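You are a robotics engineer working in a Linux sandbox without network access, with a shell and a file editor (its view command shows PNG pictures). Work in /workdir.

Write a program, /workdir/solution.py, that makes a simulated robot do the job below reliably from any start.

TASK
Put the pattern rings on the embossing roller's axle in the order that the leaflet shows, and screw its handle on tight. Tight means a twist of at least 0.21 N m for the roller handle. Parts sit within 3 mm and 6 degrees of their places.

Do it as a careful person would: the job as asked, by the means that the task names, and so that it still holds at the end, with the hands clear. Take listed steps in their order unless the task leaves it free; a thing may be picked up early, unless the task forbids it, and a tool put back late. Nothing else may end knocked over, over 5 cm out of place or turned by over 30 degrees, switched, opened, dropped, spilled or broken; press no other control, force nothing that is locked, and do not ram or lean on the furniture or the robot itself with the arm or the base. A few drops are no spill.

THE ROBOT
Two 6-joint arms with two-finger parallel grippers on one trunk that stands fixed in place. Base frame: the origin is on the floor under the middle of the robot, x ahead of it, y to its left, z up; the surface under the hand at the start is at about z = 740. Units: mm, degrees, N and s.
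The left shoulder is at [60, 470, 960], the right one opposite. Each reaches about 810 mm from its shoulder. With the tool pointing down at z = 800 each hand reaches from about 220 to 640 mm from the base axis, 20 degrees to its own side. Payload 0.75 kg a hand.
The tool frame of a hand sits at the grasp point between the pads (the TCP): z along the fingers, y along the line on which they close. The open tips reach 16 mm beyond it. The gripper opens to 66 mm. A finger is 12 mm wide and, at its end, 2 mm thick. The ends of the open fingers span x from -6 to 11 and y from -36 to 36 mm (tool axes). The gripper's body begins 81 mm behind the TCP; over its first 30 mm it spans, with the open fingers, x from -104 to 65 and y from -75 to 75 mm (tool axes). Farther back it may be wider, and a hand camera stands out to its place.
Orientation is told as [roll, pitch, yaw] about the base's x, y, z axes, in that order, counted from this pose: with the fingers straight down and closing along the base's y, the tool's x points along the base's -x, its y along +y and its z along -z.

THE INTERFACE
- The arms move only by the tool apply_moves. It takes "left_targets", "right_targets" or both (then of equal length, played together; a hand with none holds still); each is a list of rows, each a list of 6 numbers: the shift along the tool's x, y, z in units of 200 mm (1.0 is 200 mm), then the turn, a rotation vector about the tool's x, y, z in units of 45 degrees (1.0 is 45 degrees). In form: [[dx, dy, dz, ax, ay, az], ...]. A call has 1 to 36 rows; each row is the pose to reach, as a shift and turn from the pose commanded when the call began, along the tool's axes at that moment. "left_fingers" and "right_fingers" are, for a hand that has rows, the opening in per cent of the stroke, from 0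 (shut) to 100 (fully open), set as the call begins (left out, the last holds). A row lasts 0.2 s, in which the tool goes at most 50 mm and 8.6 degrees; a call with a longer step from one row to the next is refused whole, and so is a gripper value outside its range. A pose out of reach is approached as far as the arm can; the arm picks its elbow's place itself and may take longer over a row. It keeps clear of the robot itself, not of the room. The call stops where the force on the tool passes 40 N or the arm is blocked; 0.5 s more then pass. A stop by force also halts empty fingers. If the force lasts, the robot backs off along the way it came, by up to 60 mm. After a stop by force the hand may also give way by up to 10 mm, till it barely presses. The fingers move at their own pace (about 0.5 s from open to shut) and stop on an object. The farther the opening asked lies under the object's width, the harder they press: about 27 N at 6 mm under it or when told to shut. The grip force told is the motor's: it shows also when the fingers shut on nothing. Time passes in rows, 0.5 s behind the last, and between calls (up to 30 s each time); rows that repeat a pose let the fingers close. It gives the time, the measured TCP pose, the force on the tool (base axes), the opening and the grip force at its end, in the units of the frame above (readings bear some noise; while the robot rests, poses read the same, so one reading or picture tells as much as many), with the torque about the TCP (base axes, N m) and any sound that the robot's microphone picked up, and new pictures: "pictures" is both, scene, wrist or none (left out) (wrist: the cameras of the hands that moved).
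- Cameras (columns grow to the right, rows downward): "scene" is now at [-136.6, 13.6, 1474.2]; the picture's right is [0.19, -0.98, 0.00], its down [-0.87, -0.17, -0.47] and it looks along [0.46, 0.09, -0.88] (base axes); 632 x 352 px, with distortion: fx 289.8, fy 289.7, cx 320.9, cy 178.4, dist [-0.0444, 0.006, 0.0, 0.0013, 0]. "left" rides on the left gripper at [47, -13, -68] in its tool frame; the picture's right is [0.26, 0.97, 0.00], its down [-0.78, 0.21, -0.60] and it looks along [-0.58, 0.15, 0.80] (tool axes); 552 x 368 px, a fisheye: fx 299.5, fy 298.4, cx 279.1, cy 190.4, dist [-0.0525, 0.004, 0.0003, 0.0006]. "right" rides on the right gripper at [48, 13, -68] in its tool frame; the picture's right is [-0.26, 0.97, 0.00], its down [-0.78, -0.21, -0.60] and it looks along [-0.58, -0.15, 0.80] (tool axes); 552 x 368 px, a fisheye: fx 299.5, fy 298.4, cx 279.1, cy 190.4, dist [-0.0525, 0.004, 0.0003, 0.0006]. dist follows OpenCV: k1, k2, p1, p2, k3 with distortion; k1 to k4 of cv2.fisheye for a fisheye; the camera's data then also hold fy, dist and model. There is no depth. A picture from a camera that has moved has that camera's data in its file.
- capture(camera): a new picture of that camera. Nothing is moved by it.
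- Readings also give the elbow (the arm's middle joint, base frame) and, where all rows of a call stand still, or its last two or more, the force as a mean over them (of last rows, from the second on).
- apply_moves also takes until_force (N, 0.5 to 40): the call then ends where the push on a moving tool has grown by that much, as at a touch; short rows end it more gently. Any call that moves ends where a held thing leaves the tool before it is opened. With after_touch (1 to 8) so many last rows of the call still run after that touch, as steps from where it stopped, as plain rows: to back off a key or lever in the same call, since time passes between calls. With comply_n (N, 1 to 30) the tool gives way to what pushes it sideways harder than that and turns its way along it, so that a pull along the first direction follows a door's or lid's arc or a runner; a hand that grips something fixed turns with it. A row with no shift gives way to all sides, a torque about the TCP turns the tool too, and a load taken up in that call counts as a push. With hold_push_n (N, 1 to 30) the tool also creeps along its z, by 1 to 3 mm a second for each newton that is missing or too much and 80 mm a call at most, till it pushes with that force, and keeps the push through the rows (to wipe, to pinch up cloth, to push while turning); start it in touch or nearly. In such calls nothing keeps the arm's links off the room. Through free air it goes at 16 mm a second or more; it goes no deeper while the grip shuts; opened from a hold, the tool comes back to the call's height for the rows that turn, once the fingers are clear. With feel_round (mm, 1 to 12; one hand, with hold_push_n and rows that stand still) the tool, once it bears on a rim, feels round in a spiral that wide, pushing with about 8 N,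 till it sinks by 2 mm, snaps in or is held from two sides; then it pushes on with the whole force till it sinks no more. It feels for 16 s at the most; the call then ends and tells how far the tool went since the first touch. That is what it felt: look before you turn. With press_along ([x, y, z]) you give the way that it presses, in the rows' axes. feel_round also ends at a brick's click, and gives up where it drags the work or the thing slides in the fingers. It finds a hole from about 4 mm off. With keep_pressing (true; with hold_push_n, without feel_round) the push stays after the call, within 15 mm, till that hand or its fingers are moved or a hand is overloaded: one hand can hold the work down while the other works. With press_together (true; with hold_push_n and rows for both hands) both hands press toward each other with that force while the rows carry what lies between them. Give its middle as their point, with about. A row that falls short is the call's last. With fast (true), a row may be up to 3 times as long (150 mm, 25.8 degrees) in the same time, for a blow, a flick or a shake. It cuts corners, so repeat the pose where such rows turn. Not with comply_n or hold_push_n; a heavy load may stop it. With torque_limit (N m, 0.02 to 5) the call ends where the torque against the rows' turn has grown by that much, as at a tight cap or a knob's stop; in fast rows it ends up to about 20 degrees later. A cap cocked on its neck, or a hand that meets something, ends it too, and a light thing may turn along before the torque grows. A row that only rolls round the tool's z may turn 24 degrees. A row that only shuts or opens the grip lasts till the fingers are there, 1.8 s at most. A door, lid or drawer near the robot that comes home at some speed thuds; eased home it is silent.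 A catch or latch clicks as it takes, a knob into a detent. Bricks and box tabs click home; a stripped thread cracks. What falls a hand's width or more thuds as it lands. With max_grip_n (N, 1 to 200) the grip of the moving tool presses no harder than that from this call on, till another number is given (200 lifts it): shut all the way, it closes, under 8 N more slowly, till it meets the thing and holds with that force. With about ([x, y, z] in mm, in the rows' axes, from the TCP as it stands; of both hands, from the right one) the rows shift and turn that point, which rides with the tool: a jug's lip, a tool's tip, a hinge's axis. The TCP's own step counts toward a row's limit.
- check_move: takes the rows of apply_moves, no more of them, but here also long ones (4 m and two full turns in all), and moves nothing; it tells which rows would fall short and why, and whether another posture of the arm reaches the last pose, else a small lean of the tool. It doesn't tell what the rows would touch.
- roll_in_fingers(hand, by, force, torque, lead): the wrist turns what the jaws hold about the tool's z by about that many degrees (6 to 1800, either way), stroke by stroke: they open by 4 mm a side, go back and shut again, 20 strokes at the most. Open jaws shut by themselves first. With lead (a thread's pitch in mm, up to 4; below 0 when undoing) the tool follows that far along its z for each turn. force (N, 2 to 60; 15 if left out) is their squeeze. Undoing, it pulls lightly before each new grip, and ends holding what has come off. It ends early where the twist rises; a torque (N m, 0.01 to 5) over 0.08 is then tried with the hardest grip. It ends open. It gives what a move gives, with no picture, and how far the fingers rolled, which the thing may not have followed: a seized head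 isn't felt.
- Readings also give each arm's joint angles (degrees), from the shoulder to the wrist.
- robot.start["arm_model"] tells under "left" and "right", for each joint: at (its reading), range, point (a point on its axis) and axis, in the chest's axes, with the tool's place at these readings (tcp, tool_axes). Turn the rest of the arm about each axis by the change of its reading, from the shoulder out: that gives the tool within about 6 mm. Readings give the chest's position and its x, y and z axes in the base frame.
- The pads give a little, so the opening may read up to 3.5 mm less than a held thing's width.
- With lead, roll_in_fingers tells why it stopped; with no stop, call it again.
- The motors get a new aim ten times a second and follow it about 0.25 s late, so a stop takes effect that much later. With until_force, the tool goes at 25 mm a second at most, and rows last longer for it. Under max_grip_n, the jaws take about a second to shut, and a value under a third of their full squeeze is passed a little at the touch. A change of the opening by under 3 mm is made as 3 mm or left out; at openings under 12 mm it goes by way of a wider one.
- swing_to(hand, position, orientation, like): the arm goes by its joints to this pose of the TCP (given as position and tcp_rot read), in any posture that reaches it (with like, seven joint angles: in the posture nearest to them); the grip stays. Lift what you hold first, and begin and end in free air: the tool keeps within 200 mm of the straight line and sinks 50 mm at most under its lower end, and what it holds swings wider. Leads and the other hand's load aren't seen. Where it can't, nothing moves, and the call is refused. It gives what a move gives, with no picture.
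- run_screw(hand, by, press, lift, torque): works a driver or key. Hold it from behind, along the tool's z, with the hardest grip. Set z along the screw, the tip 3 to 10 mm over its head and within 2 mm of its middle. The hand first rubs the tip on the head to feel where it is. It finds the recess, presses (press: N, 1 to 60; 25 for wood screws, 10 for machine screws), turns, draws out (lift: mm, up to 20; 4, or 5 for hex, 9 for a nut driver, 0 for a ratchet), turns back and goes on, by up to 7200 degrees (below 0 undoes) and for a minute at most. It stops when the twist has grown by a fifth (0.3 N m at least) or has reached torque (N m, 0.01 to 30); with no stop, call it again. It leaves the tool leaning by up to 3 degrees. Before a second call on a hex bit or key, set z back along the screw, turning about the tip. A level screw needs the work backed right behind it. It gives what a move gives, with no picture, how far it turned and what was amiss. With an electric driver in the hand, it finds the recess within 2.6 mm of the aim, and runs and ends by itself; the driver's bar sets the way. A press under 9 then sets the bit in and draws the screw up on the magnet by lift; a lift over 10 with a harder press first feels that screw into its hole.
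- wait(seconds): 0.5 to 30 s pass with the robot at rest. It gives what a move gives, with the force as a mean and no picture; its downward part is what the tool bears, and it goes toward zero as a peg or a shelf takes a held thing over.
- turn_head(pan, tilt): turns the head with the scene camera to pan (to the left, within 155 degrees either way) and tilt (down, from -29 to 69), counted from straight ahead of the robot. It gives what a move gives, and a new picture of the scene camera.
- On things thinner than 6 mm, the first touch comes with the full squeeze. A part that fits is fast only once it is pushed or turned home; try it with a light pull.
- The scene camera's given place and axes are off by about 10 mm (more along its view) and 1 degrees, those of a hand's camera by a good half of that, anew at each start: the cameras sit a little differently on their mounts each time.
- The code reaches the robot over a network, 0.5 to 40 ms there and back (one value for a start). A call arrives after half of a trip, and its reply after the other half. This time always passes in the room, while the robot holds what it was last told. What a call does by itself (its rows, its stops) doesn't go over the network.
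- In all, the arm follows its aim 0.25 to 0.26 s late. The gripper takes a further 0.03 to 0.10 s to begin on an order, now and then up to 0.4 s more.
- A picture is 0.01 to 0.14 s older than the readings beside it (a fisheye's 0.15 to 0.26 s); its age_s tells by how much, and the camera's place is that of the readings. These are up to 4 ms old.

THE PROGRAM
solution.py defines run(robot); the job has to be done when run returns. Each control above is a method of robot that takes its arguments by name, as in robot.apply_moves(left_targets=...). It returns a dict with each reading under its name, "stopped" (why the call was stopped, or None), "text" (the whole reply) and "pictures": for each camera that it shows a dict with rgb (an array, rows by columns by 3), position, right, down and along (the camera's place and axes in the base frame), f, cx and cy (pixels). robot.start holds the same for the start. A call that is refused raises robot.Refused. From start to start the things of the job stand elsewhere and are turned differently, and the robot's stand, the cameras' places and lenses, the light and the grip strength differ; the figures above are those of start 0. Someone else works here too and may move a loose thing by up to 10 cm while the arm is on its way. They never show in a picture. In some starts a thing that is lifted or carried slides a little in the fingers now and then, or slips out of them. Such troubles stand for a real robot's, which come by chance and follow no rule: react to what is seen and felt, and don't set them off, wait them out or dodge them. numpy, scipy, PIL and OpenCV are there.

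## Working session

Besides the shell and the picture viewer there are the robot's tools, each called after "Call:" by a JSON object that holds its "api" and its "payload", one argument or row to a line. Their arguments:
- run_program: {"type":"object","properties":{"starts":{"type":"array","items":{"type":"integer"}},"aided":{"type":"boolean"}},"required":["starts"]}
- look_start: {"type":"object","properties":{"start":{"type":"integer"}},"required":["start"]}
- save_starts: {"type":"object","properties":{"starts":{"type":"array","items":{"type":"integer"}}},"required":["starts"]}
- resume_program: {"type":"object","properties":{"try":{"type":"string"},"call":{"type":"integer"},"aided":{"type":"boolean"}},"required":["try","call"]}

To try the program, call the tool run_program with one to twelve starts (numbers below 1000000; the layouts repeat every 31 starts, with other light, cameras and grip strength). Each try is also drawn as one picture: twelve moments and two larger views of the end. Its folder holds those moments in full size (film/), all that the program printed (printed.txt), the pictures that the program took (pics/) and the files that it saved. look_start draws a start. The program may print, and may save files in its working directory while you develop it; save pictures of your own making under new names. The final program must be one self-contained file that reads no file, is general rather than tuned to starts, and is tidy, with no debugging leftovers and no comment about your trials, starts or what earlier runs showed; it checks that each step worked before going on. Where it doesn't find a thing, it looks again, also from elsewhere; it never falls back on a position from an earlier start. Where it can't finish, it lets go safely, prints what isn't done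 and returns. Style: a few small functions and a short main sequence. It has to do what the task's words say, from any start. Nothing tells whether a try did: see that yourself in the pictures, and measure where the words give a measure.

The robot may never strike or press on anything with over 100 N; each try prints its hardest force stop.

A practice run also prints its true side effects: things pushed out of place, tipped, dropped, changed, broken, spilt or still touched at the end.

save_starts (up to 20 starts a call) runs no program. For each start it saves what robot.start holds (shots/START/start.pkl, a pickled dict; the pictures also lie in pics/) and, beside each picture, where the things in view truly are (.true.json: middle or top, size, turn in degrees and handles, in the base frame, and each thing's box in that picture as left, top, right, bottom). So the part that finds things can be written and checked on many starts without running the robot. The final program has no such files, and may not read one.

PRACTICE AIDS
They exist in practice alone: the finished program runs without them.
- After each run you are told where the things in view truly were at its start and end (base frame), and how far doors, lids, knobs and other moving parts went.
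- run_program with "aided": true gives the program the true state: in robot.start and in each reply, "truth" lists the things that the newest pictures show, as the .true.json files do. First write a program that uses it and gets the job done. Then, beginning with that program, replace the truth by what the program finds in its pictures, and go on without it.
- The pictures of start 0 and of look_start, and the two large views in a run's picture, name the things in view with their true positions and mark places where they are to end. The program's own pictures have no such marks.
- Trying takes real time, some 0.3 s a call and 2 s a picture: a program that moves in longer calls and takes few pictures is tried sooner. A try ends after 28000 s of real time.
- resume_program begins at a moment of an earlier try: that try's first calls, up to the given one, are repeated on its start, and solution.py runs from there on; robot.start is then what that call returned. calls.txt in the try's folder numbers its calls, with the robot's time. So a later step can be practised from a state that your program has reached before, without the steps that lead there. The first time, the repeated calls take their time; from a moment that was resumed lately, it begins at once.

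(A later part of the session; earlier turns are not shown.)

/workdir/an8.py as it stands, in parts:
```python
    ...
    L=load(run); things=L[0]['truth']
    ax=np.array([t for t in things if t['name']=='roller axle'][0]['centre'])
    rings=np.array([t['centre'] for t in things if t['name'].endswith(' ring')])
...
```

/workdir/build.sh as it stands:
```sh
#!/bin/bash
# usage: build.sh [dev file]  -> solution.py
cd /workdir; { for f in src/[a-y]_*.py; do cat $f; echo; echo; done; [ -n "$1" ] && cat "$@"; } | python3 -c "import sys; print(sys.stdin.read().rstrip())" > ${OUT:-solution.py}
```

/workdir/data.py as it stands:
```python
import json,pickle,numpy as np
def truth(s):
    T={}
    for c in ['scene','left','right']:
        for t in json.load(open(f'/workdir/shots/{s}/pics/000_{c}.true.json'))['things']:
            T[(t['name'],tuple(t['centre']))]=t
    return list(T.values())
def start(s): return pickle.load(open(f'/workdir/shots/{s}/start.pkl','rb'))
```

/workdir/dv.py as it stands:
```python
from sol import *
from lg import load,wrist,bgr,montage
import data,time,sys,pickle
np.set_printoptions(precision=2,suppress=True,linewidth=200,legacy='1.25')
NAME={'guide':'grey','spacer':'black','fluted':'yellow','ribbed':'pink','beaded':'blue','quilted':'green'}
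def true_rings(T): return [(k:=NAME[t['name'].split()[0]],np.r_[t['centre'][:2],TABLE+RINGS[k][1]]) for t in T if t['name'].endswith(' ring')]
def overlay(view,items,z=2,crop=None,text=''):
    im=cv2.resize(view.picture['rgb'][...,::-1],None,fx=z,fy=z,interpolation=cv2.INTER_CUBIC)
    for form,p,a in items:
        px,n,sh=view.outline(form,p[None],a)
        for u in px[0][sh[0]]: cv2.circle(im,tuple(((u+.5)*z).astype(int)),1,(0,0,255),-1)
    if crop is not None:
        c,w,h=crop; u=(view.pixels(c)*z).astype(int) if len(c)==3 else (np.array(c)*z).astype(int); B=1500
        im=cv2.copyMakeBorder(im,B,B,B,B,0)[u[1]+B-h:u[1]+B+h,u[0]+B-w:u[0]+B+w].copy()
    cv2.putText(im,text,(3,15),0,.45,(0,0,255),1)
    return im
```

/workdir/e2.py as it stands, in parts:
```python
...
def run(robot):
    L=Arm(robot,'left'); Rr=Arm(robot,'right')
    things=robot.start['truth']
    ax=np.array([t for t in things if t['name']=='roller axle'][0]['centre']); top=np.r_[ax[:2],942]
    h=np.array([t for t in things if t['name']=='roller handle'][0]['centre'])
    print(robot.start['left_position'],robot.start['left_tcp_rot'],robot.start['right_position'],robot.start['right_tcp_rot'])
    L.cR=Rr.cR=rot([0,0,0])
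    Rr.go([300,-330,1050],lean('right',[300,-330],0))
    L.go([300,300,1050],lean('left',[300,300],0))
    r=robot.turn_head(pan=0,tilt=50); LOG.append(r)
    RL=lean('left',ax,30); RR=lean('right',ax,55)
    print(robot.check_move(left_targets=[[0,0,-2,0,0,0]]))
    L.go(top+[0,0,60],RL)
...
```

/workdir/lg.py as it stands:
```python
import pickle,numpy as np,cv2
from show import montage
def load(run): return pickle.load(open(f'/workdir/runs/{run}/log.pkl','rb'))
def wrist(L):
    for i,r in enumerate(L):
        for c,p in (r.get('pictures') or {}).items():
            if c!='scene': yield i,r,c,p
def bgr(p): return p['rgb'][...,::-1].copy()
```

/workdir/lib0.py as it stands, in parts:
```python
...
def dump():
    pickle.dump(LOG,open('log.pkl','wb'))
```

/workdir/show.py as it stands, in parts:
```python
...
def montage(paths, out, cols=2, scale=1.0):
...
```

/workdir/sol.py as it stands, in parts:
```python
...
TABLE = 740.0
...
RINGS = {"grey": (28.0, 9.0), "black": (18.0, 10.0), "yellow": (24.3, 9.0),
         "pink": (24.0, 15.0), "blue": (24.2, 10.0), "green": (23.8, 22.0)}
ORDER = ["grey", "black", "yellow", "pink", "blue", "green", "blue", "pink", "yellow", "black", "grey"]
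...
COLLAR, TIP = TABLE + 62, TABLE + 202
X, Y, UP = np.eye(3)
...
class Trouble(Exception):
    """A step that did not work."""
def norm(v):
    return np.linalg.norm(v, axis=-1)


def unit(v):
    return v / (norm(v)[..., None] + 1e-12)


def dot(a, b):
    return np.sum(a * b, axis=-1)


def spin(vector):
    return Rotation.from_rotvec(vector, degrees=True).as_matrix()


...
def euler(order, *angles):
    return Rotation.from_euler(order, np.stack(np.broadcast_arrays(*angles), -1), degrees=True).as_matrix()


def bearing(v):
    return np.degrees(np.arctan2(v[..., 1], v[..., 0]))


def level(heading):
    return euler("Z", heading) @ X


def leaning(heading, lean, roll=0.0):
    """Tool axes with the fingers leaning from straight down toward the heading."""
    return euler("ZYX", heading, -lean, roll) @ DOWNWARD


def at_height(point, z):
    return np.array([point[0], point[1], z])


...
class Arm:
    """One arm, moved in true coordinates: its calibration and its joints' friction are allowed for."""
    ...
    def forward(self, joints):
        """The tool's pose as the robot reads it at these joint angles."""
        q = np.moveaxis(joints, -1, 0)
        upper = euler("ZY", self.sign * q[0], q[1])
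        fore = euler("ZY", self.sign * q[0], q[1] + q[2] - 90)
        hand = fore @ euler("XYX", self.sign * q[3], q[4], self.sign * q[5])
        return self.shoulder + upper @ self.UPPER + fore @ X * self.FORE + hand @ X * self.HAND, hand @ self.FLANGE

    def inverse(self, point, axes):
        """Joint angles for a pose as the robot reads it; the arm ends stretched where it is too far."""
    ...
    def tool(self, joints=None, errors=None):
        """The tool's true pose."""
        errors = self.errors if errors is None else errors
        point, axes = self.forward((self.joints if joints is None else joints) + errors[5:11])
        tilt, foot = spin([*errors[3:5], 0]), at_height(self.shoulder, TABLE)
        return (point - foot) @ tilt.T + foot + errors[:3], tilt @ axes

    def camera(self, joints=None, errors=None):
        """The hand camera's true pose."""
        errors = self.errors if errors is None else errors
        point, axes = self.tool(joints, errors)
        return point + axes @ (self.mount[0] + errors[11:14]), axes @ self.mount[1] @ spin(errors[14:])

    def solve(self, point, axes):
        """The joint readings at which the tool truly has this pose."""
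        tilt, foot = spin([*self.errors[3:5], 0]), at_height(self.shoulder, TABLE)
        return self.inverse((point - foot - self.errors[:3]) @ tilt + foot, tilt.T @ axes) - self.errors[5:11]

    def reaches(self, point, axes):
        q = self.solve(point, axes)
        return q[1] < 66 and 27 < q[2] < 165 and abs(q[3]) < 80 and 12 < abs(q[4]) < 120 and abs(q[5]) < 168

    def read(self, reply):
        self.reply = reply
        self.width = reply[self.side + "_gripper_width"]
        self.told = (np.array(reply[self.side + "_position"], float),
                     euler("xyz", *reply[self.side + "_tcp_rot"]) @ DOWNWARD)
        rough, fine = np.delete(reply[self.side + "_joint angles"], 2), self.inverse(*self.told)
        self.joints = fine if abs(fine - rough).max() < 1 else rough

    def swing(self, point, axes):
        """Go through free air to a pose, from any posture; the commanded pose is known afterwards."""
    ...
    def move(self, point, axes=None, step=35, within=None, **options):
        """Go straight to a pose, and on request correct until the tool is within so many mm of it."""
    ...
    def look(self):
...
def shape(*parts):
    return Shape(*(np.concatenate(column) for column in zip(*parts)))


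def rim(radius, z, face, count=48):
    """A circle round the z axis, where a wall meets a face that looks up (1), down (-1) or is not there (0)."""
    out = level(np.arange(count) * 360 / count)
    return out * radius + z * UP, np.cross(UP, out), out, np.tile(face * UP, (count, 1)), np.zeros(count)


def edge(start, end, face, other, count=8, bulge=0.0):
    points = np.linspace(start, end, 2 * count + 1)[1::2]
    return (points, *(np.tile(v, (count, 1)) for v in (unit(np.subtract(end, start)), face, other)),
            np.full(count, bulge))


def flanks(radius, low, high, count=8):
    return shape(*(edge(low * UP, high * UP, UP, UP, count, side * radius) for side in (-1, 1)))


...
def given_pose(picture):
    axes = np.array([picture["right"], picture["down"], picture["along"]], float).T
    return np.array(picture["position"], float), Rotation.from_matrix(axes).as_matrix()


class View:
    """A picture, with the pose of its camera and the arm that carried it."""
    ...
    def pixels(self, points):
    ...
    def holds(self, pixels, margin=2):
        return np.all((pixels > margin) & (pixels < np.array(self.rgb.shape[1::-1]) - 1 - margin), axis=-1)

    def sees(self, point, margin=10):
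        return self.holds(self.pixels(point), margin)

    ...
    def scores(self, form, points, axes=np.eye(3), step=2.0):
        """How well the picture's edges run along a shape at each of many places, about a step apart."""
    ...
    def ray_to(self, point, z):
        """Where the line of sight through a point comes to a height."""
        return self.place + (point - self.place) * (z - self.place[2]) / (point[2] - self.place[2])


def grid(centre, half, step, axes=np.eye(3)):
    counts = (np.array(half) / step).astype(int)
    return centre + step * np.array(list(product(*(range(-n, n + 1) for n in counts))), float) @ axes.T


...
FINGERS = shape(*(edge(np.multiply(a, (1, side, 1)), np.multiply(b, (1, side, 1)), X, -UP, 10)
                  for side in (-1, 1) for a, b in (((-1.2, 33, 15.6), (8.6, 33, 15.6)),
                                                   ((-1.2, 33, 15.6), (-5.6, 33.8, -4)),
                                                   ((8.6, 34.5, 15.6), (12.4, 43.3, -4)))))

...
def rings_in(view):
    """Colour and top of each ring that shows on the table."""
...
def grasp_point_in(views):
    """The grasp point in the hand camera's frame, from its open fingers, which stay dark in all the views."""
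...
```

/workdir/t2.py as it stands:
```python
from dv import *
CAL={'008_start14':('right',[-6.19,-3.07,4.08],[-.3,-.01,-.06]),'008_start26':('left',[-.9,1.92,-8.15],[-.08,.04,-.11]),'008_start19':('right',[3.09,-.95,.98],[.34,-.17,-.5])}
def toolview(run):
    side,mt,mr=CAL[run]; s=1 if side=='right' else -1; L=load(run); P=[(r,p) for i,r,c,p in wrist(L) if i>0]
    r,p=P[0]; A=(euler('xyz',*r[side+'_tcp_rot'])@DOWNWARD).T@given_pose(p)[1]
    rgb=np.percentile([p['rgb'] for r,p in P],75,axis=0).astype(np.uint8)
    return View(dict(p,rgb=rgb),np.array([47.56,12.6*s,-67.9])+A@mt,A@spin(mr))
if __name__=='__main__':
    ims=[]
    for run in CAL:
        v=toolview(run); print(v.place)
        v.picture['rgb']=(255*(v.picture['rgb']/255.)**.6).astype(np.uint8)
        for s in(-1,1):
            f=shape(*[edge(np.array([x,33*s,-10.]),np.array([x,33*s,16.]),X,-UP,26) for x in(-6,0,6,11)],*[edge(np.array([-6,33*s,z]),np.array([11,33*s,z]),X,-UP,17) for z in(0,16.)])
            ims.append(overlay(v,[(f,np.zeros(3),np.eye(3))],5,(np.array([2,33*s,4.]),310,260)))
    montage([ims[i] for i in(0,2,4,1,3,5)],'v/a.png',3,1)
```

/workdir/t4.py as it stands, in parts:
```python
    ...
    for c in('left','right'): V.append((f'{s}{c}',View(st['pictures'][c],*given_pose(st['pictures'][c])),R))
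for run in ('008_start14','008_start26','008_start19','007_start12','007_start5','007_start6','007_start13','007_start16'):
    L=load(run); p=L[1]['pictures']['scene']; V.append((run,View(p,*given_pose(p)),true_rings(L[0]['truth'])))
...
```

View /workdir/v/a.png

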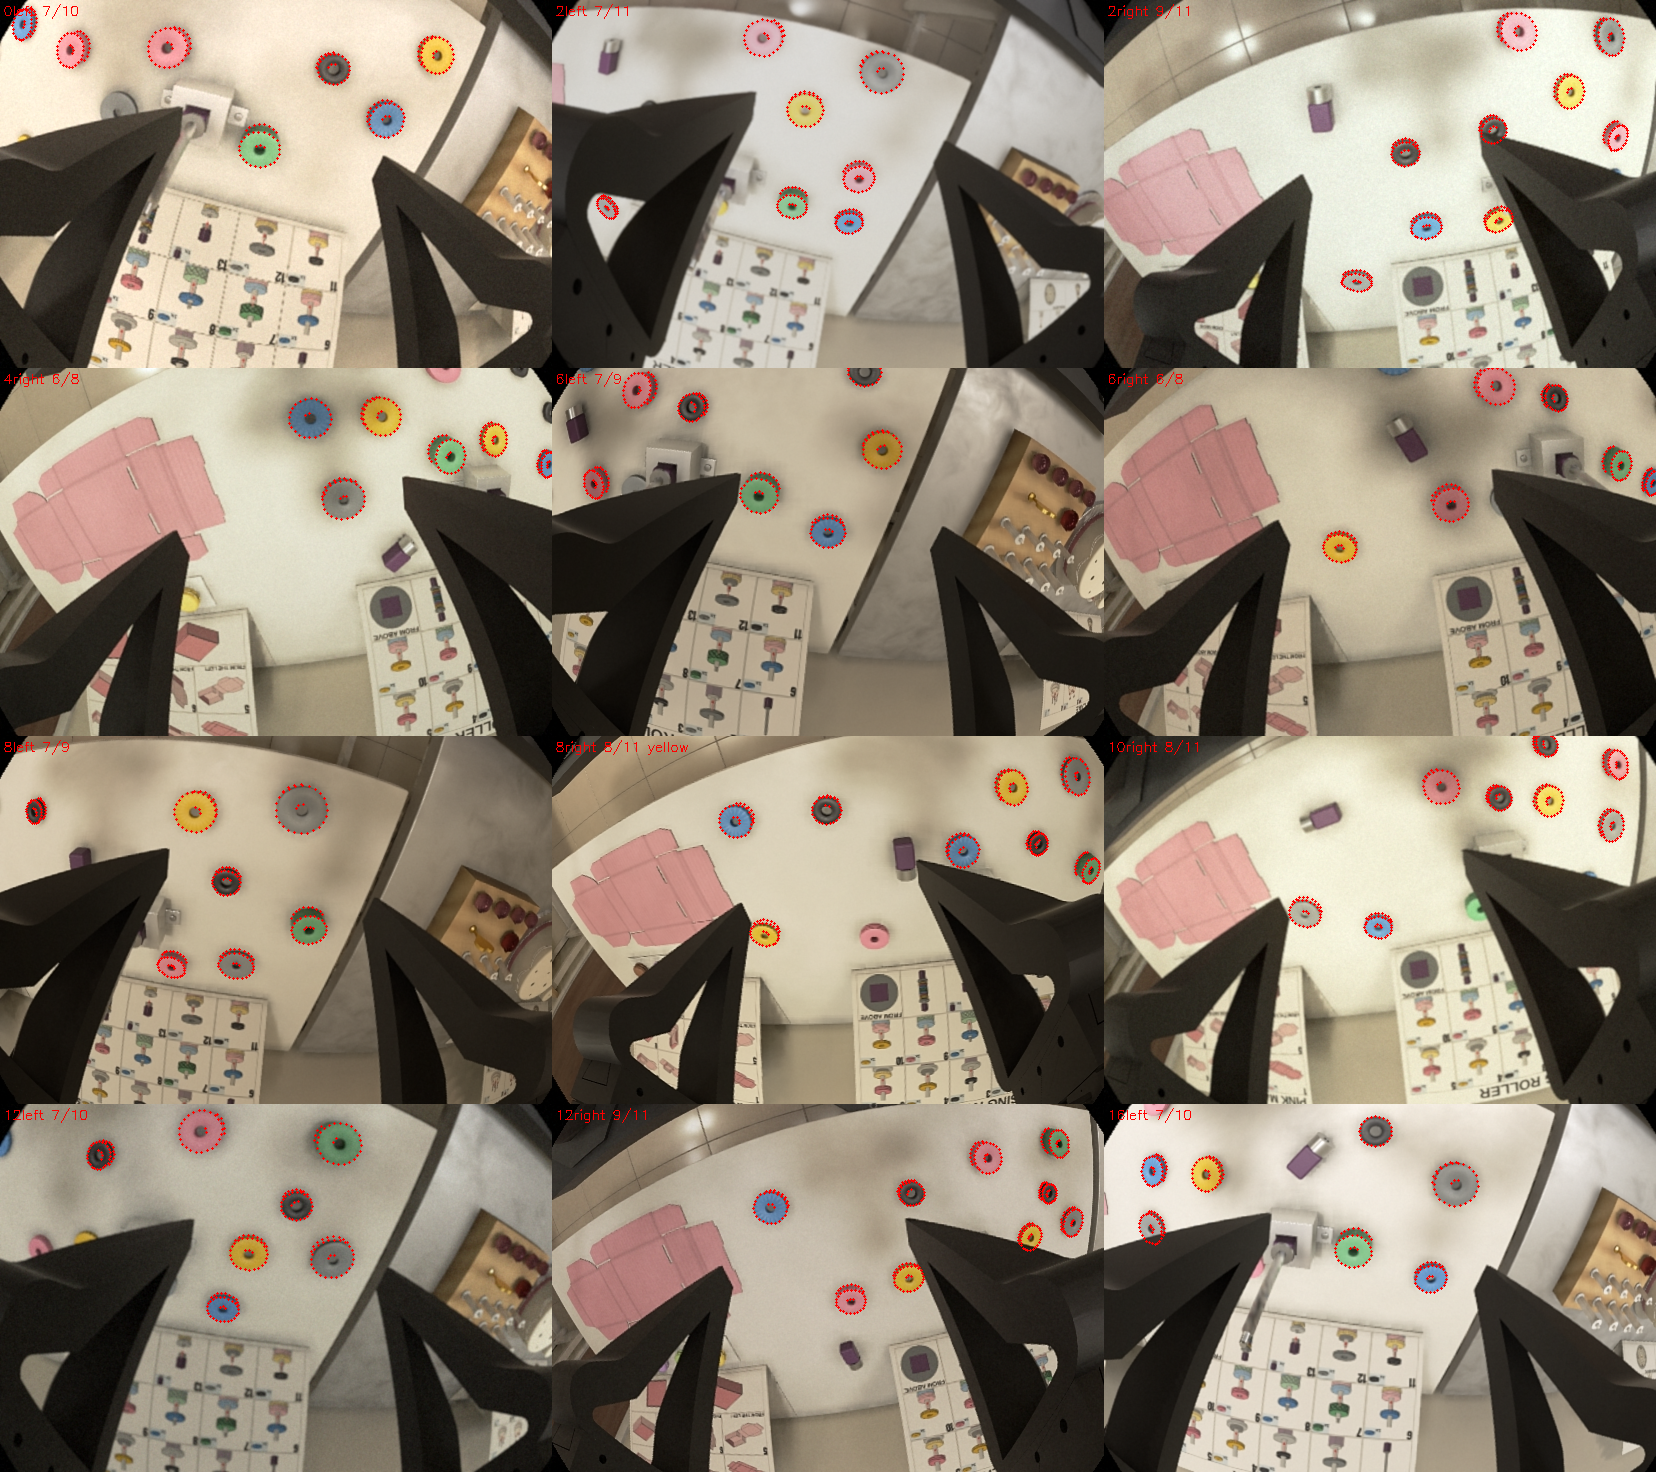

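```bash
cd /workdir && sed -i 's/((-1.2, 33, 15.6), (8.6, 33, 15.6))/((-1.3, 33, 15.6), (8.6, 33, 15.6))/; s/((-1.2, 33, 15.6), (-5.6, 33.8, -4))/((-1.3, 33, 15.6), (-8.5, 35, -4))/; s/(12.4, 43.3, -4)/(12.1, 44.4, -4)/' src/d_find.py
cat > src/e_world.py <<'EOF'
# ---------------------------------------------------------------- where things are, and how far the arms are off

class Thing:
    """A part at a known height; its place on the table is worked out from sightings."""

    def __init__(self, kind, point):
        self.kind, self.point, self.axes = kind, np.array(point, float), np.eye(3)


# A thing (or, with None, the arm's own grasp point) as seen in a hand camera's frame, and how sure its range is.
Sighting = namedtuple("Sighting", "arm joints thing seen doubt")


def sighting(view, thing, point):
    seen = (point - view.place) @ view.axes
    return Sighting(view.arm, view.joints, thing, seen, 0.5 + seen @ seen / 5000)


def misses(arm, errors, joints, points, seen, doubts):
    """By how many standard errors sightings miss their things, across and along the line of sight."""
    places, axes = arm.camera(joints, errors)
    points = np.where(np.isnan(points), arm.tool(joints, errors)[0], points)
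    expected, ranges = np.einsum("ni,nij->nj", points - places, axes), norm(seen)
    across = (unit(expected) - unit(seen)) * (ranges / (0.2 + ranges / 1000))[:, None]
    return np.c_[across, (norm(expected) - ranges) / doubts]


def adjust(arms, sightings):
    """Find the arms' errors and the things' places that fit all sightings best."""
    things = list(dict.fromkeys(s.thing for s in sightings if s.thing))
    guesses, size = np.array([thing.point for thing in things]), len(Arm.SPREAD)
    groups = [[(s.joints, things.index(s.thing) if s.thing else -1, s.seen, s.doubt) for s in sightings if s.arm is arm]
              for arm in arms]
    groups = [[np.array(column) for column in zip(*group)] for group in groups]

    def unpack(x):
        shifts = x[len(arms) * size:].reshape(-1, 2) * 20
        return x[:len(arms) * size].reshape(-1, size) * Arm.SPREAD, guesses + np.pad(shifts, ((0, 0), (0, 1)))

    def residuals(x):
        errors, points = unpack(x)
        points = np.r_[points, np.full((1, 3), np.nan)]
        gaps = np.concatenate([misses(arm, own, group[0], points[group[1]], *group[2:])
                               for arm, own, group in zip(arms, errors, groups) if group])
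        return np.r_[(gaps / (1 + dot(gaps, gaps)[:, None] / 4) ** 0.35).ravel(), x]

    start = np.r_[np.ravel([arm.errors / Arm.SPREAD for arm in arms]), np.zeros(2 * len(things))]
    errors, points = unpack(least_squares(residuals, start, method="lm", ftol=1e-4).x)
    for arm, own in zip(arms, errors):
        arm.errors = own
    for thing, point in zip(things, points):
        thing.point = point


def pair_up(view, found, rings):
    """Sightings of known rings among those found in a view that may be some degrees off."""
    pairs = [(ring, top) for kind, top in found for ring in rings if ring.kind == kind]
    if not pairs:
        return []
    known, seen = (unit(np.array(points) - view.place) for points in zip(*((r.point, top) for r, top in pairs)))
    turns = np.cross(seen, known)
    gaps = np.degrees(norm(seen + np.cross(turns[:, None], seen) - known))
    gaps = gaps[np.argmax(np.exp(-(gaps / 2.5) ** 2).sum(1) - (np.degrees(norm(turns)) / 8) ** 2)]
    return [sighting(view, ring, top) for (ring, top), gap in zip(pairs, gaps) if gap < 3]


def gather(finds):
    """Group what calibrated views found into rings; the ones seen most often come first."""
    groups = {}
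    for view, kind, seen in sorted(finds, key=lambda find: norm(find[2])):
        point = view.place + view.axes @ seen
        top = view.ray_to(point, TABLE + RINGS[kind][1])
        ring = next((r for r in groups if r.kind == kind and norm(r.point - top) < 20), Thing(kind, top))
        groups.setdefault(ring, []).append(sighting(view, ring, point))
    return dict(sorted(groups.items(), key=lambda item: -len(item[1])))


def map_rings(arms, scene, views):
    """Calibrate the arms on the rings and their own fingers. Gives the rings and the sightings."""
    rings = [Thing(kind, scene.ray_to(top, TABLE + RINGS[kind][1])) for kind, top in rings_in(scene)]
    fingers, paired, finds = [], [], []
    for arm in arms:
        seen = grasp_point_in([view for view in views if view.arm is arm])
        if seen is not None:
            fingers.append(Sighting(arm, arm.joints, None, seen, 0.5))
    for view in views:
        found = rings_in(view)
        paired += pair_up(view, found, rings)
        finds += [(view, kind, (top - view.place) @ view.axes) for kind, top in found]
    if len(paired) < 8:
        raise Trouble("too few rings show on the table")
    for _ in range(3):
        adjust(arms, fingers + paired)
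        for view in views:
            view.place, view.axes = view.arm.camera(view.joints)
        groups = gather(finds)
        rings = [ring for kind in RINGS for ring in [r for r in groups if r.kind == kind][:ORDER.count(kind)]]
        paired = [seen for ring in rings for seen in groups[ring]]
    adjust(arms, fingers + paired)
    return rings, fingers + paired
EOF
OUT=sol.py ./build.sh; cat >> dv.py <<'EOF'
class Fake:
    def __init__(s,start): s.start=start
def replay(run,sides=None,pick=None):
    L=load(run); rb=Fake(L[0]); arms={c:Arm(rb,c) for c in('left','right')}; views=[]
    for i,r,c,p in wrist(L):
        if i==0 or (pick is not None and i not in pick): continue
        a=arms[c]; a.read(r)
        if a.mount is None:
            place,axes=given_pose(p); a.mount=(place-a.told[0])@a.told[1],a.told[1].T@axes
        v=View(p,*a.camera(),a); v.i=i; v.reply=r; views.append(v)
    sc=[r['pictures']['scene'] for r in L[1:] if 'scene' in (r.get('pictures') or {})][0]
    return L,[a for a in arms.values() if a.mount is not None],View(sc,*given_pose(sc)),views
def align(rings,T):
    """rigid 2-D map from truth to the program's frame"""
    R=true_rings(T); A=[];B=[]
    for r in rings:
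        k,t=min(R,key=lambda x:norm(x[1]-r.point)+1000*(x[0]!=r.kind))
        if norm(t-r.point)<45: A.append(t);B.append(r.point)
    A,B=np.array(A),np.array(B); ca,cb=A.mean(0),B.mean(0); h=np.angle(np.sum(((B-cb)[:,:2]@[1,1j])*np.conj((A-ca)[:,:2]@[1,1j])),deg=True); Rz=euler('Z',h)
    f=lambda p:(np.array(p,float)-ca)@Rz.T+cb
    return f,h,norm(f(A)-B)
EOF
cat > t5.py <<'EOF'
from dv import *
for run in ('008_start14','008_start26','008_start19'):
    for pick in (range(2,8),range(8,14),range(14,20),range(2,42)):
        L,arms,sc,views=replay(run,pick=pick); t=time.time()
        rings,S=map_rings(arms,sc,views); f,h,e=align(rings,L[0]['truth'])
        print(run,len(rings),len(S),'err %.1f %.1f'%(np.median(e),e.max()),arms[0].errors,'%.0fs'%(time.time()-t))
    pickle.dump((arms[0].errors,[(r.kind,r.point) for r in rings]),open(f'v/cal_{run}.pkl','wb'))
EOF
python3 t5.py
```

```text
Traceback (most recent call last):
  File "/workdir/t5.py", line 4, in <module>
    L,arms,sc,views=replay(run,pick=pick); t=time.time()
                    ~~~~~~^^^^^^^^^^^^^^^
  File "/workdir/dv.py", line 20, in replay
    L=load(run); rb=Fake(L[0]); arms={c:Arm(rb,c) for c in('left','right')}; views=[]
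                                        ~~~^^^^^^
  File "/workdir/sol.py", line 90, in __init__
    self.read(robot.start)
    ~~~~~~~~~^^^^^^^^^^^^^
  File "/workdir/sol.py", line 141, in read
    rough, fine = np.delete(reply[self.side + "_joint angles"], 2), self.inverse(*self.told)
                                                                    ~~~~~~~~~~~~^^^^^^^^^^^^
  File "/workdir/sol.py", line 111, in inverse
    q5, q6 = np.degrees(np.arctan2([-rest[2, 0], -rest[1, 2]], [rest[0, 0], rest[1, 1]]))
                                     ~~~~^^^^^^
IndexError: index 2 is out of bounds for axis 0 with size 1
```

```bash
cd /workdir && python3 - <<'EOF'
s=open('src/a_geom.py').read()
s=s.replace('''    return Rotation.from_euler(order, np.stack(np.broadcast_arrays(*angles), -1), degrees=True).as_matrix()
''','''    angles = np.stack(np.broadcast_arrays(*angles), -1)
    matrices = Rotation.from_euler(order, angles.reshape(-1, len(order)), degrees=True).as_matrix()
    return matrices.reshape(*angles.shape[:-1], 3, 3)
''')
open('src/a_geom.py','w').write(s)
EOF
OUT=sol.py ./build.sh; python3 - <<'EOF'
from dv import *
a=Arm(Fake(data.start(0)),'left'); rng=np.random.default_rng(0)
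for _ in range(4):
    q=rng.uniform([0,-20,30,-80,-100,-160],[80,60,150,80,100,160]); print(q,a.inverse(*a.forward(q))-q)
EOF
python3 t5.py
```

```text
[ 50.96   1.58  34.92 -77.36  62.65 132.08] [ 0. -0.  0.  0.  0. -0.]
[  48.53   38.36   95.23   69.61   63.17 -159.12] [-0. -0.  0. -0.  0.  0.]
[ 68.59 -17.31 117.56 -51.9   72.64  13.27] [ 0. -0.  0.  0. -0. -0.]
[ 23.98  13.81  33.4  -60.11  34.12  47.1 ] [-0.  0. -0.  0.  0. -0.]
008_start14 11 40 err 0.7 2.3 [ 1.49  0.93  1.03 -0.07 -0.18 -0.17  0.09  0.05 -2.74 -2.2  -1.64  1.83 -4.95  4.82 -0.2  -0.07 -0.07] 6s
008_start14 9 31 err 0.5 0.8 [ 1.27  0.51  2.58  0.01  0.17 -0.17  0.22 -0.15 -2.88 -2.05 -1.59  1.15 -4.84  4.35 -0.29 -0.07 -0.07] 5s
008_start14 10 44 err 0.7 3.6 [ 1.32  0.58 -0.68 -0.15  0.   -0.19 -0.44  0.3  -2.92 -1.98 -1.82  1.55 -4.83  4.14 -0.31 -0.09 -0.09] 6s
008_start14 11 259 err 0.5 1.8 [ 1.35  1.05  0.9  -0.23  0.18 -0.16 -0.34  0.14 -2.85 -2.01 -1.65  1.69 -4.66  4.8  -0.31  0.01 -0.01] 30s
008_start26 9 33 err 0.9 1.5 [ 2.53 -0.59 -0.    0.25  0.1  -0.41 -0.2   0.06 -0.39 -0.84  0.48  2.63 -0.77 -7.31 -0.11 -0.1  -0.09] 5s
008_start26 10 37 err 1.7 2.4 [ 2.61 -0.89  1.66  0.17  0.05 -0.39 -0.3   0.33 -0.42 -0.91  0.59  4.07 -0.99 -7.3  -0.09  0.04  0.01] 6s
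008_start26 10 31 err 0.9 2.0 [ 2.73 -0.89  2.28  0.21 -0.06 -0.45 -0.25  0.48 -0.43 -0.98  0.43  3.46 -1.18 -7.18  0.    0.04  0.01] 5s
008_start26 11 212 err 0.4 1.7 [ 2.93 -0.76  2.36  0.21 -0.01 -0.47 -0.09  0.32 -0.41 -0.85  0.53  2.73 -0.7  -7.24 -0.15 -0.12 -0.11] 24s
008_start19 10 35 err 0.6 0.9 [-0.3   0.3   1.35 -0.1   0.18  0.14 -0.24 -0.39  2.06 -2.04 -1.56  0.26  2.93  0.98  0.39 -0.13 -0.17] 6s
008_start19 10 31 err 1.3 3.3 [-0.84 -0.63 -0.65  0.19  0.34  0.1  -0.39 -0.3   2.02 -2.1  -1.65 -0.09  3.82  1.15  0.39 -0.27 -0.27] 6s
008_start19 8 29 err 1.9 3.8 [-0.56 -0.2  -1.94  0.28  0.19  0.06 -0.19 -0.84  2.37 -1.6  -1.61  0.13  3.4   0.7   0.44 -0.31 -0.31] 6s
008_start19 11 201 err 0.9 3.1 [-1.67 -0.78  0.4  -0.02  0.81  0.15 -0.82 -0.28  2.01 -1.99 -1.66  0.01  3.48  1.52  0.3  -0.28 -0.28] 26s
```

```bash
cd /workdir && cat >> dv.py <<'EOF'
import os
def calibrated(run):
    L,arms,sc,views=replay(run); fn=f'v/cal2_{run}.pkl'
    if not os.path.exists(fn):
        rings,S=map_rings(arms,sc,views); pickle.dump(([a.errors for a in arms],[(r.kind,r.point) for r in rings]),open(fn,'wb'))
    E,R=pickle.load(open(fn,'rb')); rings=[Thing(*r) for r in R]
    for a,e in zip(arms,E): a.errors=e
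    for v in views: v.place,v.axes=v.arm.camera(v.joints)
    f,h,e=align(rings,L[0]['truth']); T={t['name']:t for t in L[0]['truth']}
    return L,arms,sc,views,rings,f,h,T
EOF
cat > t6.py <<'EOF'
from dv import *
def handle_shape(w=12.5,r=14,a=-27,b=9,c=27):
    parts=[rim(r,c,1,24),rim(r,b,-1,24),flanks(r,b,c,6),rim(4,c,1,8)]
    for k in range(4):
        n,m=level(90*k),level(90*k+90)
        parts+=[edge((n+m)*w+a*UP,(n+m)*w+b*UP,n,m,8),edge((n+m)*w+a*UP,(n-m)*w+a*UP,n,-UP,6)]
    return shape(*parts)
ims=[];ims2=[]
AX=shape(flanks(6,-140,-15,30),flanks(4,-12,0,6),rim(4,0,1,12),rim(14,-140,1,24))
for run in ('008_start19','008_start14','007_start5','007_start6','007_start13'):
    L,arms,sc,views,rings,f,h,T=calibrated(run)
    t=T['roller handle']; c=f(t['centre']); print(run,t['yaw'],h,c,[a.errors[8:11] for a in arms])
    vs=sorted([v for v in views if v.sees(c,25)],key=lambda v:norm(v.place-c))
    for v in vs[:2]:
        ims.append(overlay(v,[(handle_shape(),c,euler('ZY',t['yaw']+h,92))],4,(c,190,190),'%.0f'%norm(v.place-c)))
    c=at_height(f(T['roller axle']['centre']),TIP)
    vs=sorted([v for v in views if v.sees(c,5)],key=lambda v:norm(v.place-c))
    if run[2]=='7':
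      for v in vs[:2]: ims2.append(overlay(v,[(AX,c,np.eye(3))],4,(c-UP*12,190,300),'%.0f'%norm(v.place-c)))
montage(ims,'v/a.png',5,1); montage(ims2,'v/b.png',5,1)
EOF
python3 t6.py
```

```text
008_start19 88.0 0.7429860495151522 [416.13 -72.15 754.  ] [array([ 2.01, -1.99, -1.66])]
008_start14 65.0 -1.11449783864207 [ 668.83 -167.53  754.  ] [array([-2.85, -2.01, -1.65])]
007_start5 -60.0 0.03376367771272353 [ 444.55 -269.21  754.  ] [array([-0.95,  2.92, -1.24]), array([-0.55,  2.16,  2.63])]
007_start6 17.0 -0.1336904329483366 [ 378.16 -223.49  754.  ] [array([-0.99,  4.29,  1.04]), array([-0.86,  2.04,  1.16])]
007_start13 169.0 0.17909120473184484 [479.49 185.17 754.  ] [array([0.62, 0.41, 1.1 ]), array([ 0.83,  0.32, -0.95])]
```

View /workdir/v/a.png

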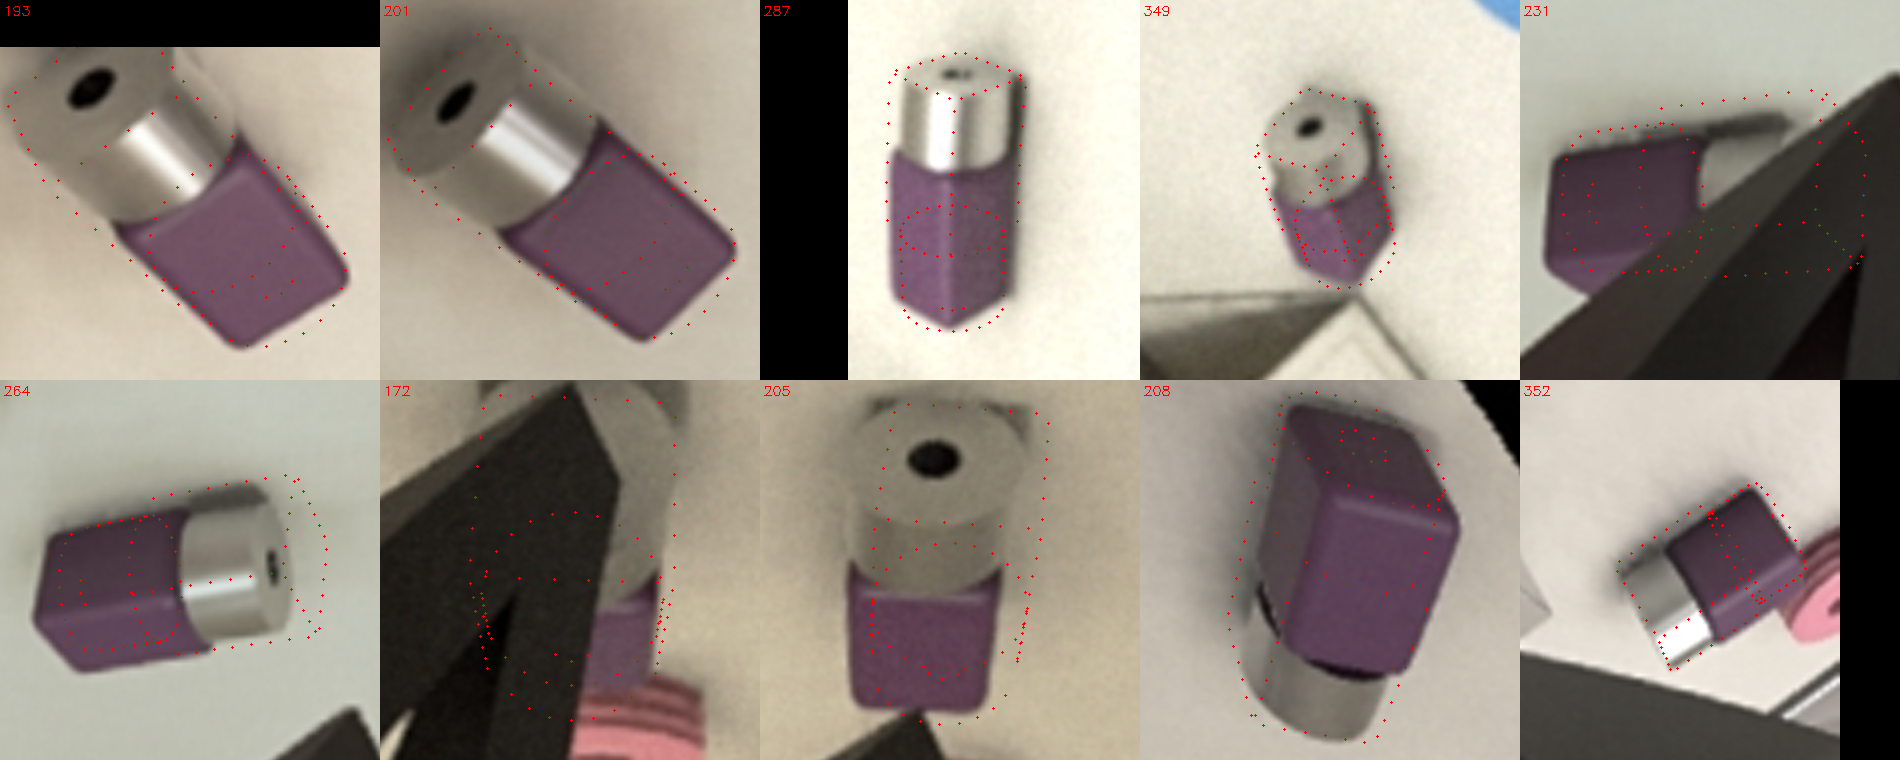

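View /workdir/v/b.png

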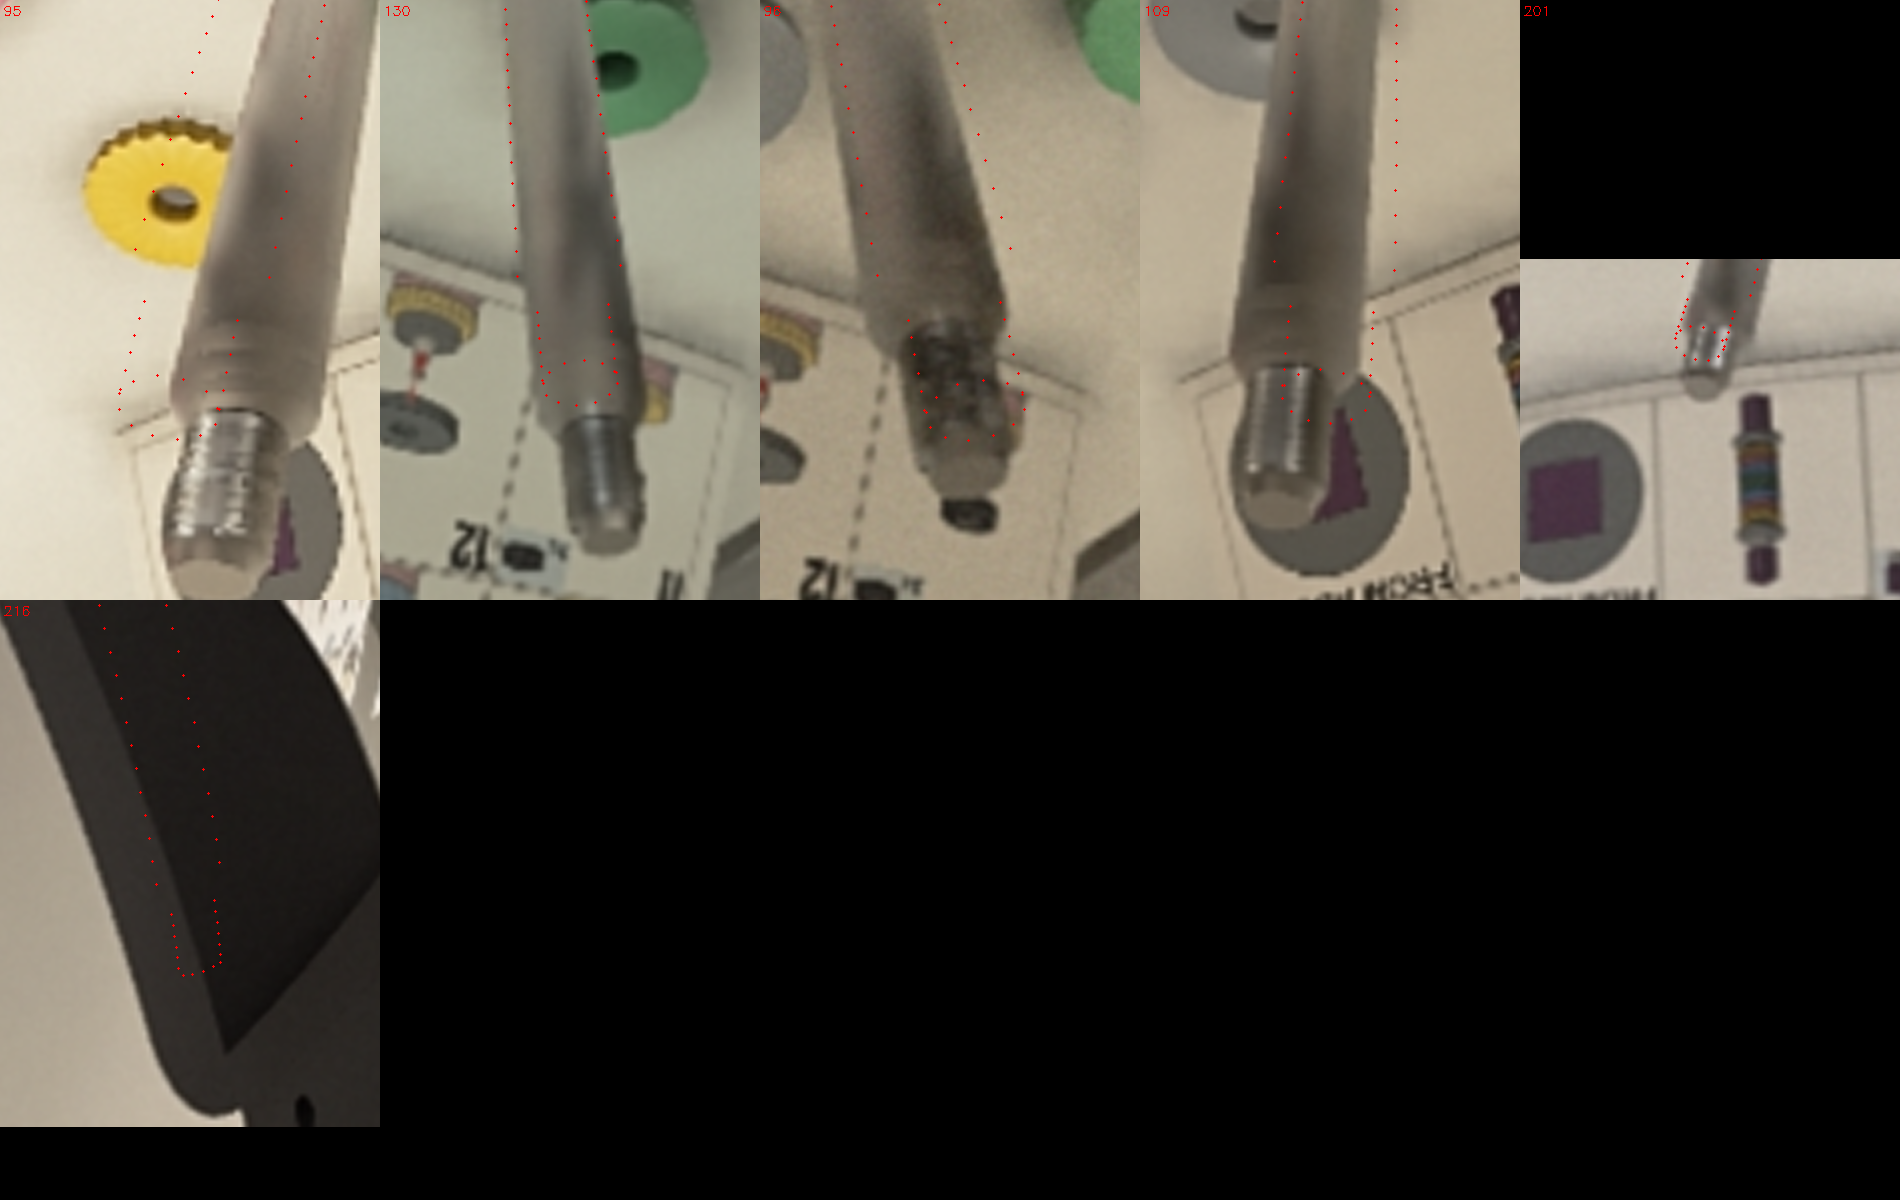

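```bash
cd /workdir && cat > t7.py <<'EOF'
from dv import *
from t2 import toolview
tv=toolview('008_start19'); mask=cv2.dilate((tv.picture['rgb'].mean(2)<110).astype(np.uint8),np.ones((41,41)))
a=Arm(Fake(data.start(0)),'right'); a.mount=(np.array([47.56,12.6,-67.9]),spin([-25.68,-33.38,100.8]))
rng=np.random.default_rng(0); C=[]
while len(C)<500:
    p=np.round(rng.uniform([200,-350,1020],[470,100,1100]),-1); o=np.round(rng.uniform([-60,-30,-30],[130,25,30])/5)*5
    R=leaning(*o)
    if a.reaches(p,R) and a.solve(p,R)[2]>40 and a.solve(p,R)[4]>25 and a.solve(p,R)[4]<115: C.append((p,o))
LAY=[]
for s in range(0,31,2):
    T=data.truth(s); P=np.array([t for k,t in true_rings(T)]); ax=np.array([t for t in T if t['name']=='roller axle'][0]['centre'])
    if s%4: P=P*[1,-1,1]; ax=ax*[1,-1,1]
    LAY.append((P,ax))
def info(p,o,P):
    q=a.solve(p,leaning(*o)); v=View(tv.picture,*a.camera(q)); px=v.pixels(P); ok=v.holds(px,18)&((v.place-P)[:,2]>.4*norm(v.place-P))
    ok[ok]=mask[px[ok,1].astype(int),px[ok,0].astype(int)]==0
    seen=(P-v.place)@v.axes; J=np.zeros((len(P),4,17+22)); Q=np.tile(q,(len(P),1)); db=.5+dot(seen,seen)/5000
    for k in range(17): J[:,:,k]=misses(a,np.eye(17)[k]*Arm.SPREAD*.01,Q,P,seen,db)/.01
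    for k in range(2):
        d=misses(a,np.zeros(17),Q,P+np.eye(3)[k]*.1,seen,db)/.1*20
        for i in range(len(P)): J[i,:,17+2*i+k]=d[i]
    J=J[ok].reshape(-1,39); return J.T@J,ok
I=[[info(p,o,P) for P,ax in LAY] for p,o in C]
H=np.array([[x[0] for x in r] for r in I]); OK=np.array([[x[1] for x in r] for r in I])
def outs(e):
    o=[]
    for p,h,l in(((500,-200,757),30,35),((350,-300,757),30,35),((500,0,950),47,35),((500,0,820),47,35),((500,0,980),47,90)):
        q=a.solve(np.array(p,float),leaning(h,l)); P,R=a.tool(q,e); o.append((P,(R@leaning(h,l).T)[2,:2]*57.3))
    return np.r_[o[0][0][2],o[1][0][2],o[0][1],o[2][1],o[4][1],(o[2][0]-o[3][0])[:2]*2,o[2][0][2]]
G=np.array([(outs(np.eye(17)[k]*Arm.SPREAD*.01)-outs(np.zeros(17)))/.01 for k in range(17)]).T
H0=np.eye(39); H0[11:14,11:14]+=np.eye(3)*100
def cost(S,show=False):
    Cv=np.linalg.inv(H0+H[S].sum(0))[:,:17,:17]; var=np.einsum('ok,lkj,oj->lo',G,Cv,G).mean(0); cnt=OK[S].sum(0)
    near=np.array([P[:,1]<ax[1]+60 for P,ax in LAY]); miss=((cnt<2)*near).sum()/len(LAY)+2*((cnt<1)*near).sum()/len(LAY)
    if show: print(np.sqrt(var),miss)
    return var.sum()+2*miss
S=[]
for k in range(6): S.append(min(range(len(C)),key=lambda i:cost(S+[i])))
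for it in range(2):
    for k in range(6): S[k]=min(range(len(C)),key=lambda i:cost(S[:k]+S[k+1:]+[i]))
cost(S,True)
for i in sorted(S,key=lambda i:C[i][1][0]): print(C[i],a.solve(C[i][0],leaning(*C[i][1])),OK[i].sum(1).mean())
EOF
time python3 t7.py
```

```text
[0.71 0.67 0.19 0.22 0.22 0.18 0.32 0.28 0.69 0.5  0.77] 0.0
(array([ 260.,  -30., 1020.]), array([-55., -10.,   5.])) [ 62.89  18.36  73.49   6.56  79.07 117.59] 6.5
(array([ 340.,   10., 1040.]), array([-20.,  25.,  10.])) [ 68.22  33.4   48.74 -24.29  86.4   85.07] 6.0625
(array([ 460., -200., 1030.]), array([ -5., -25.,  20.])) [ 22.4   32.67  53.48  30.17 104.59  36.85] 7.1875
(array([ 400., -320., 1060.]), array([70., 25., 20.])) [  7.87   4.19  90.5   30.76  92.67 -67.17] 8.75
(array([ 220.,  -90., 1020.]), array([ 80., -10., -15.])) [ 74.75  15.55  78.8  -15.89  94.06  -6.53] 8.3125
(array([ 260., -350., 1020.]), array([130., -15., -30.])) [ 43.53 -44.58 140.04 -17.93  55.76 -84.17] 7.6875
real	0m51.780s
user	0m51.392s
sys	0m0.290s
```

```bash
cd /workdir && cat > spy.py <<'EOF'
import pickle, time, traceback
np.set_printoptions(precision=2, suppress=True, linewidth=200, legacy='1.25')
LOG = []
NOTES = []
class Spy:
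    def __init__(s, robot):
        s.robot, s.start, s.Refused = robot, robot.start, robot.Refused
        LOG.append(robot.start)
    def __getattr__(s, name):
        def call(**kw):
            r = getattr(s.robot, name)(**kw)
            r = dict(r); r['call'] = (name, kw); LOG.append(r)
            return r
        return call
def dump():
    pickle.dump(LOG, open('log.pkl', 'wb')); pickle.dump(NOTES, open('notes.pkl', 'wb'))
def spied(f):
    def run(robot):
        try: f(Spy(robot))
        except Exception: print(traceback.format_exc()[-900:])
        dump()
    return run
EOF
cat > e5.py <<'EOF'
SURVEY = [((260, -350, 1030), (130, -15, -30)), ((220, -90, 1030), (80, -10, -15)), ((260, -30, 1030), (-55, -10, 5)),
          ((340, 10, 1040), (-20, 25, 10)), ((460, -200, 1030), (-5, -25, 20)), ((400, -320, 1060), (70, 25, 20))]
def park(arm):
    arm.move(np.array([300, -400 * arm.sign, 1050.]), leaning(16 * arm.sign, 0), **arm.fingers(66))
def survey(robot):
    arms = [Arm(robot, 'left'), Arm(robot, 'right')]
    for arm in arms:
        park(arm); arm.swing(*arm.tool())
    p = robot.turn_head(pan=0, tilt=52)['pictures']['scene']; scene = View(p, *given_pose(p)); views = []
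    for arm in arms:
        for point, (h, l, r) in SURVEY:
            arm.move(np.multiply(point, (1., arm.sign, 1)), leaning(h * arm.sign, l, r * arm.sign)); views.append(arm.look())
        park(arm)
    rings, S = map_rings(arms, scene, views)
    return arms, scene, views, rings, S
@spied
def run(robot):
    arms, scene, views, rings, S = survey(robot)
    print(len(rings), len(S), [a.errors[8:14] for a in arms])
    form = shape(flanks(6, -125, -10, 10)); places = grid(np.array([480, 0, 942.]), (200, 300, 0), 2.5)
    sc = sum(v.scores(form, places - 70 * UP, step=2.5) * 0 + v.scores(shape(flanks(6, -55, 60, 10)), places - 70 * UP, step=2.5) for v in views)
    ax = places[sc.argmax()]; T = {t['name']: t for t in robot.start['truth']}
    print('axle', ax, sc.max(), T['roller axle']['centre'])
    if norm(ax[:2] - T['roller axle']['centre'][:2]) > 30: return
    arm = min(arms, key=lambda a: norm(a.shoulder - ax)); h0 = bearing(ax - arm.shoulder)
    def go(p, R, tol=.3):
        n = len(LOG); arm.move(p, R, within=tol); NOTES.append(('go', n, len(LOG), p, R, arm.errors.copy(), arm.play.copy(), arm.sag.copy()))
    arm.move(at_height(ax - 120 * level(h0), 1020), leaning(h0, 35))
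    for dh, lean, back, z in ((0, 35, 60, 990), (0, 35, 0, 990), (0, 35, 30, 975), (-35, 35, 30, 975), (35, 35, 30, 975), (35, 45, 40, 960), (0, 45, 40, 960), (0, 45, 40, 900), (0, 40, 50, 850), (0, 35, 50, 980)):
        p, R = at_height(ax - back * level(h0 + dh), z), leaning(h0 + dh, lean)
        if arm.reaches(p, R): go(p, R); arm.look()
    p0, R = at_height(ax - 70 * level(h0), 960), leaning(h0, 35); go(p0, R)
    for d in ((1, 0, 0), (0, 1, 0), (0, 0, -2), (-2, 1, 0), (0, 0, 3), (3, -3, 0), (0, 0, -20), (0, 0, -20), (0, 0, -40), (0, 0, -40), (0, 0, 100), (0, 0, -100), (0, 0, 130)):
        p0 = p0 + d; go(p0, R)
    arm.move(at_height(p0, 1020)); park(arm)
    c = np.array(T['roller handle']['centre']); arm = min(arms, key=lambda a: norm(a.shoulder - c)); h0 = bearing(c - arm.shoulder)
    if norm(c[:2] - ax[:2]) > 170:
        arm.move(at_height(c - 40 * level(h0), 950), leaning(h0, 20))
        for dh, lean, z in ((0, 25, 800), (40, 20, 800), (-40, 20, 800), (0, 0, 800)):
            p, R = at_height(c - 20 * level(h0 + dh), z), leaning(h0 + dh, lean)
            if arm.reaches(p, R): go(p, R, 1); arm.look()
        arm.move(at_height(c - 40 * level(h0), 950), leaning(h0, 20))
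EOF
./build.sh spy.py e5.py; python3 -c "import solution"
```

```text
(no output)
```

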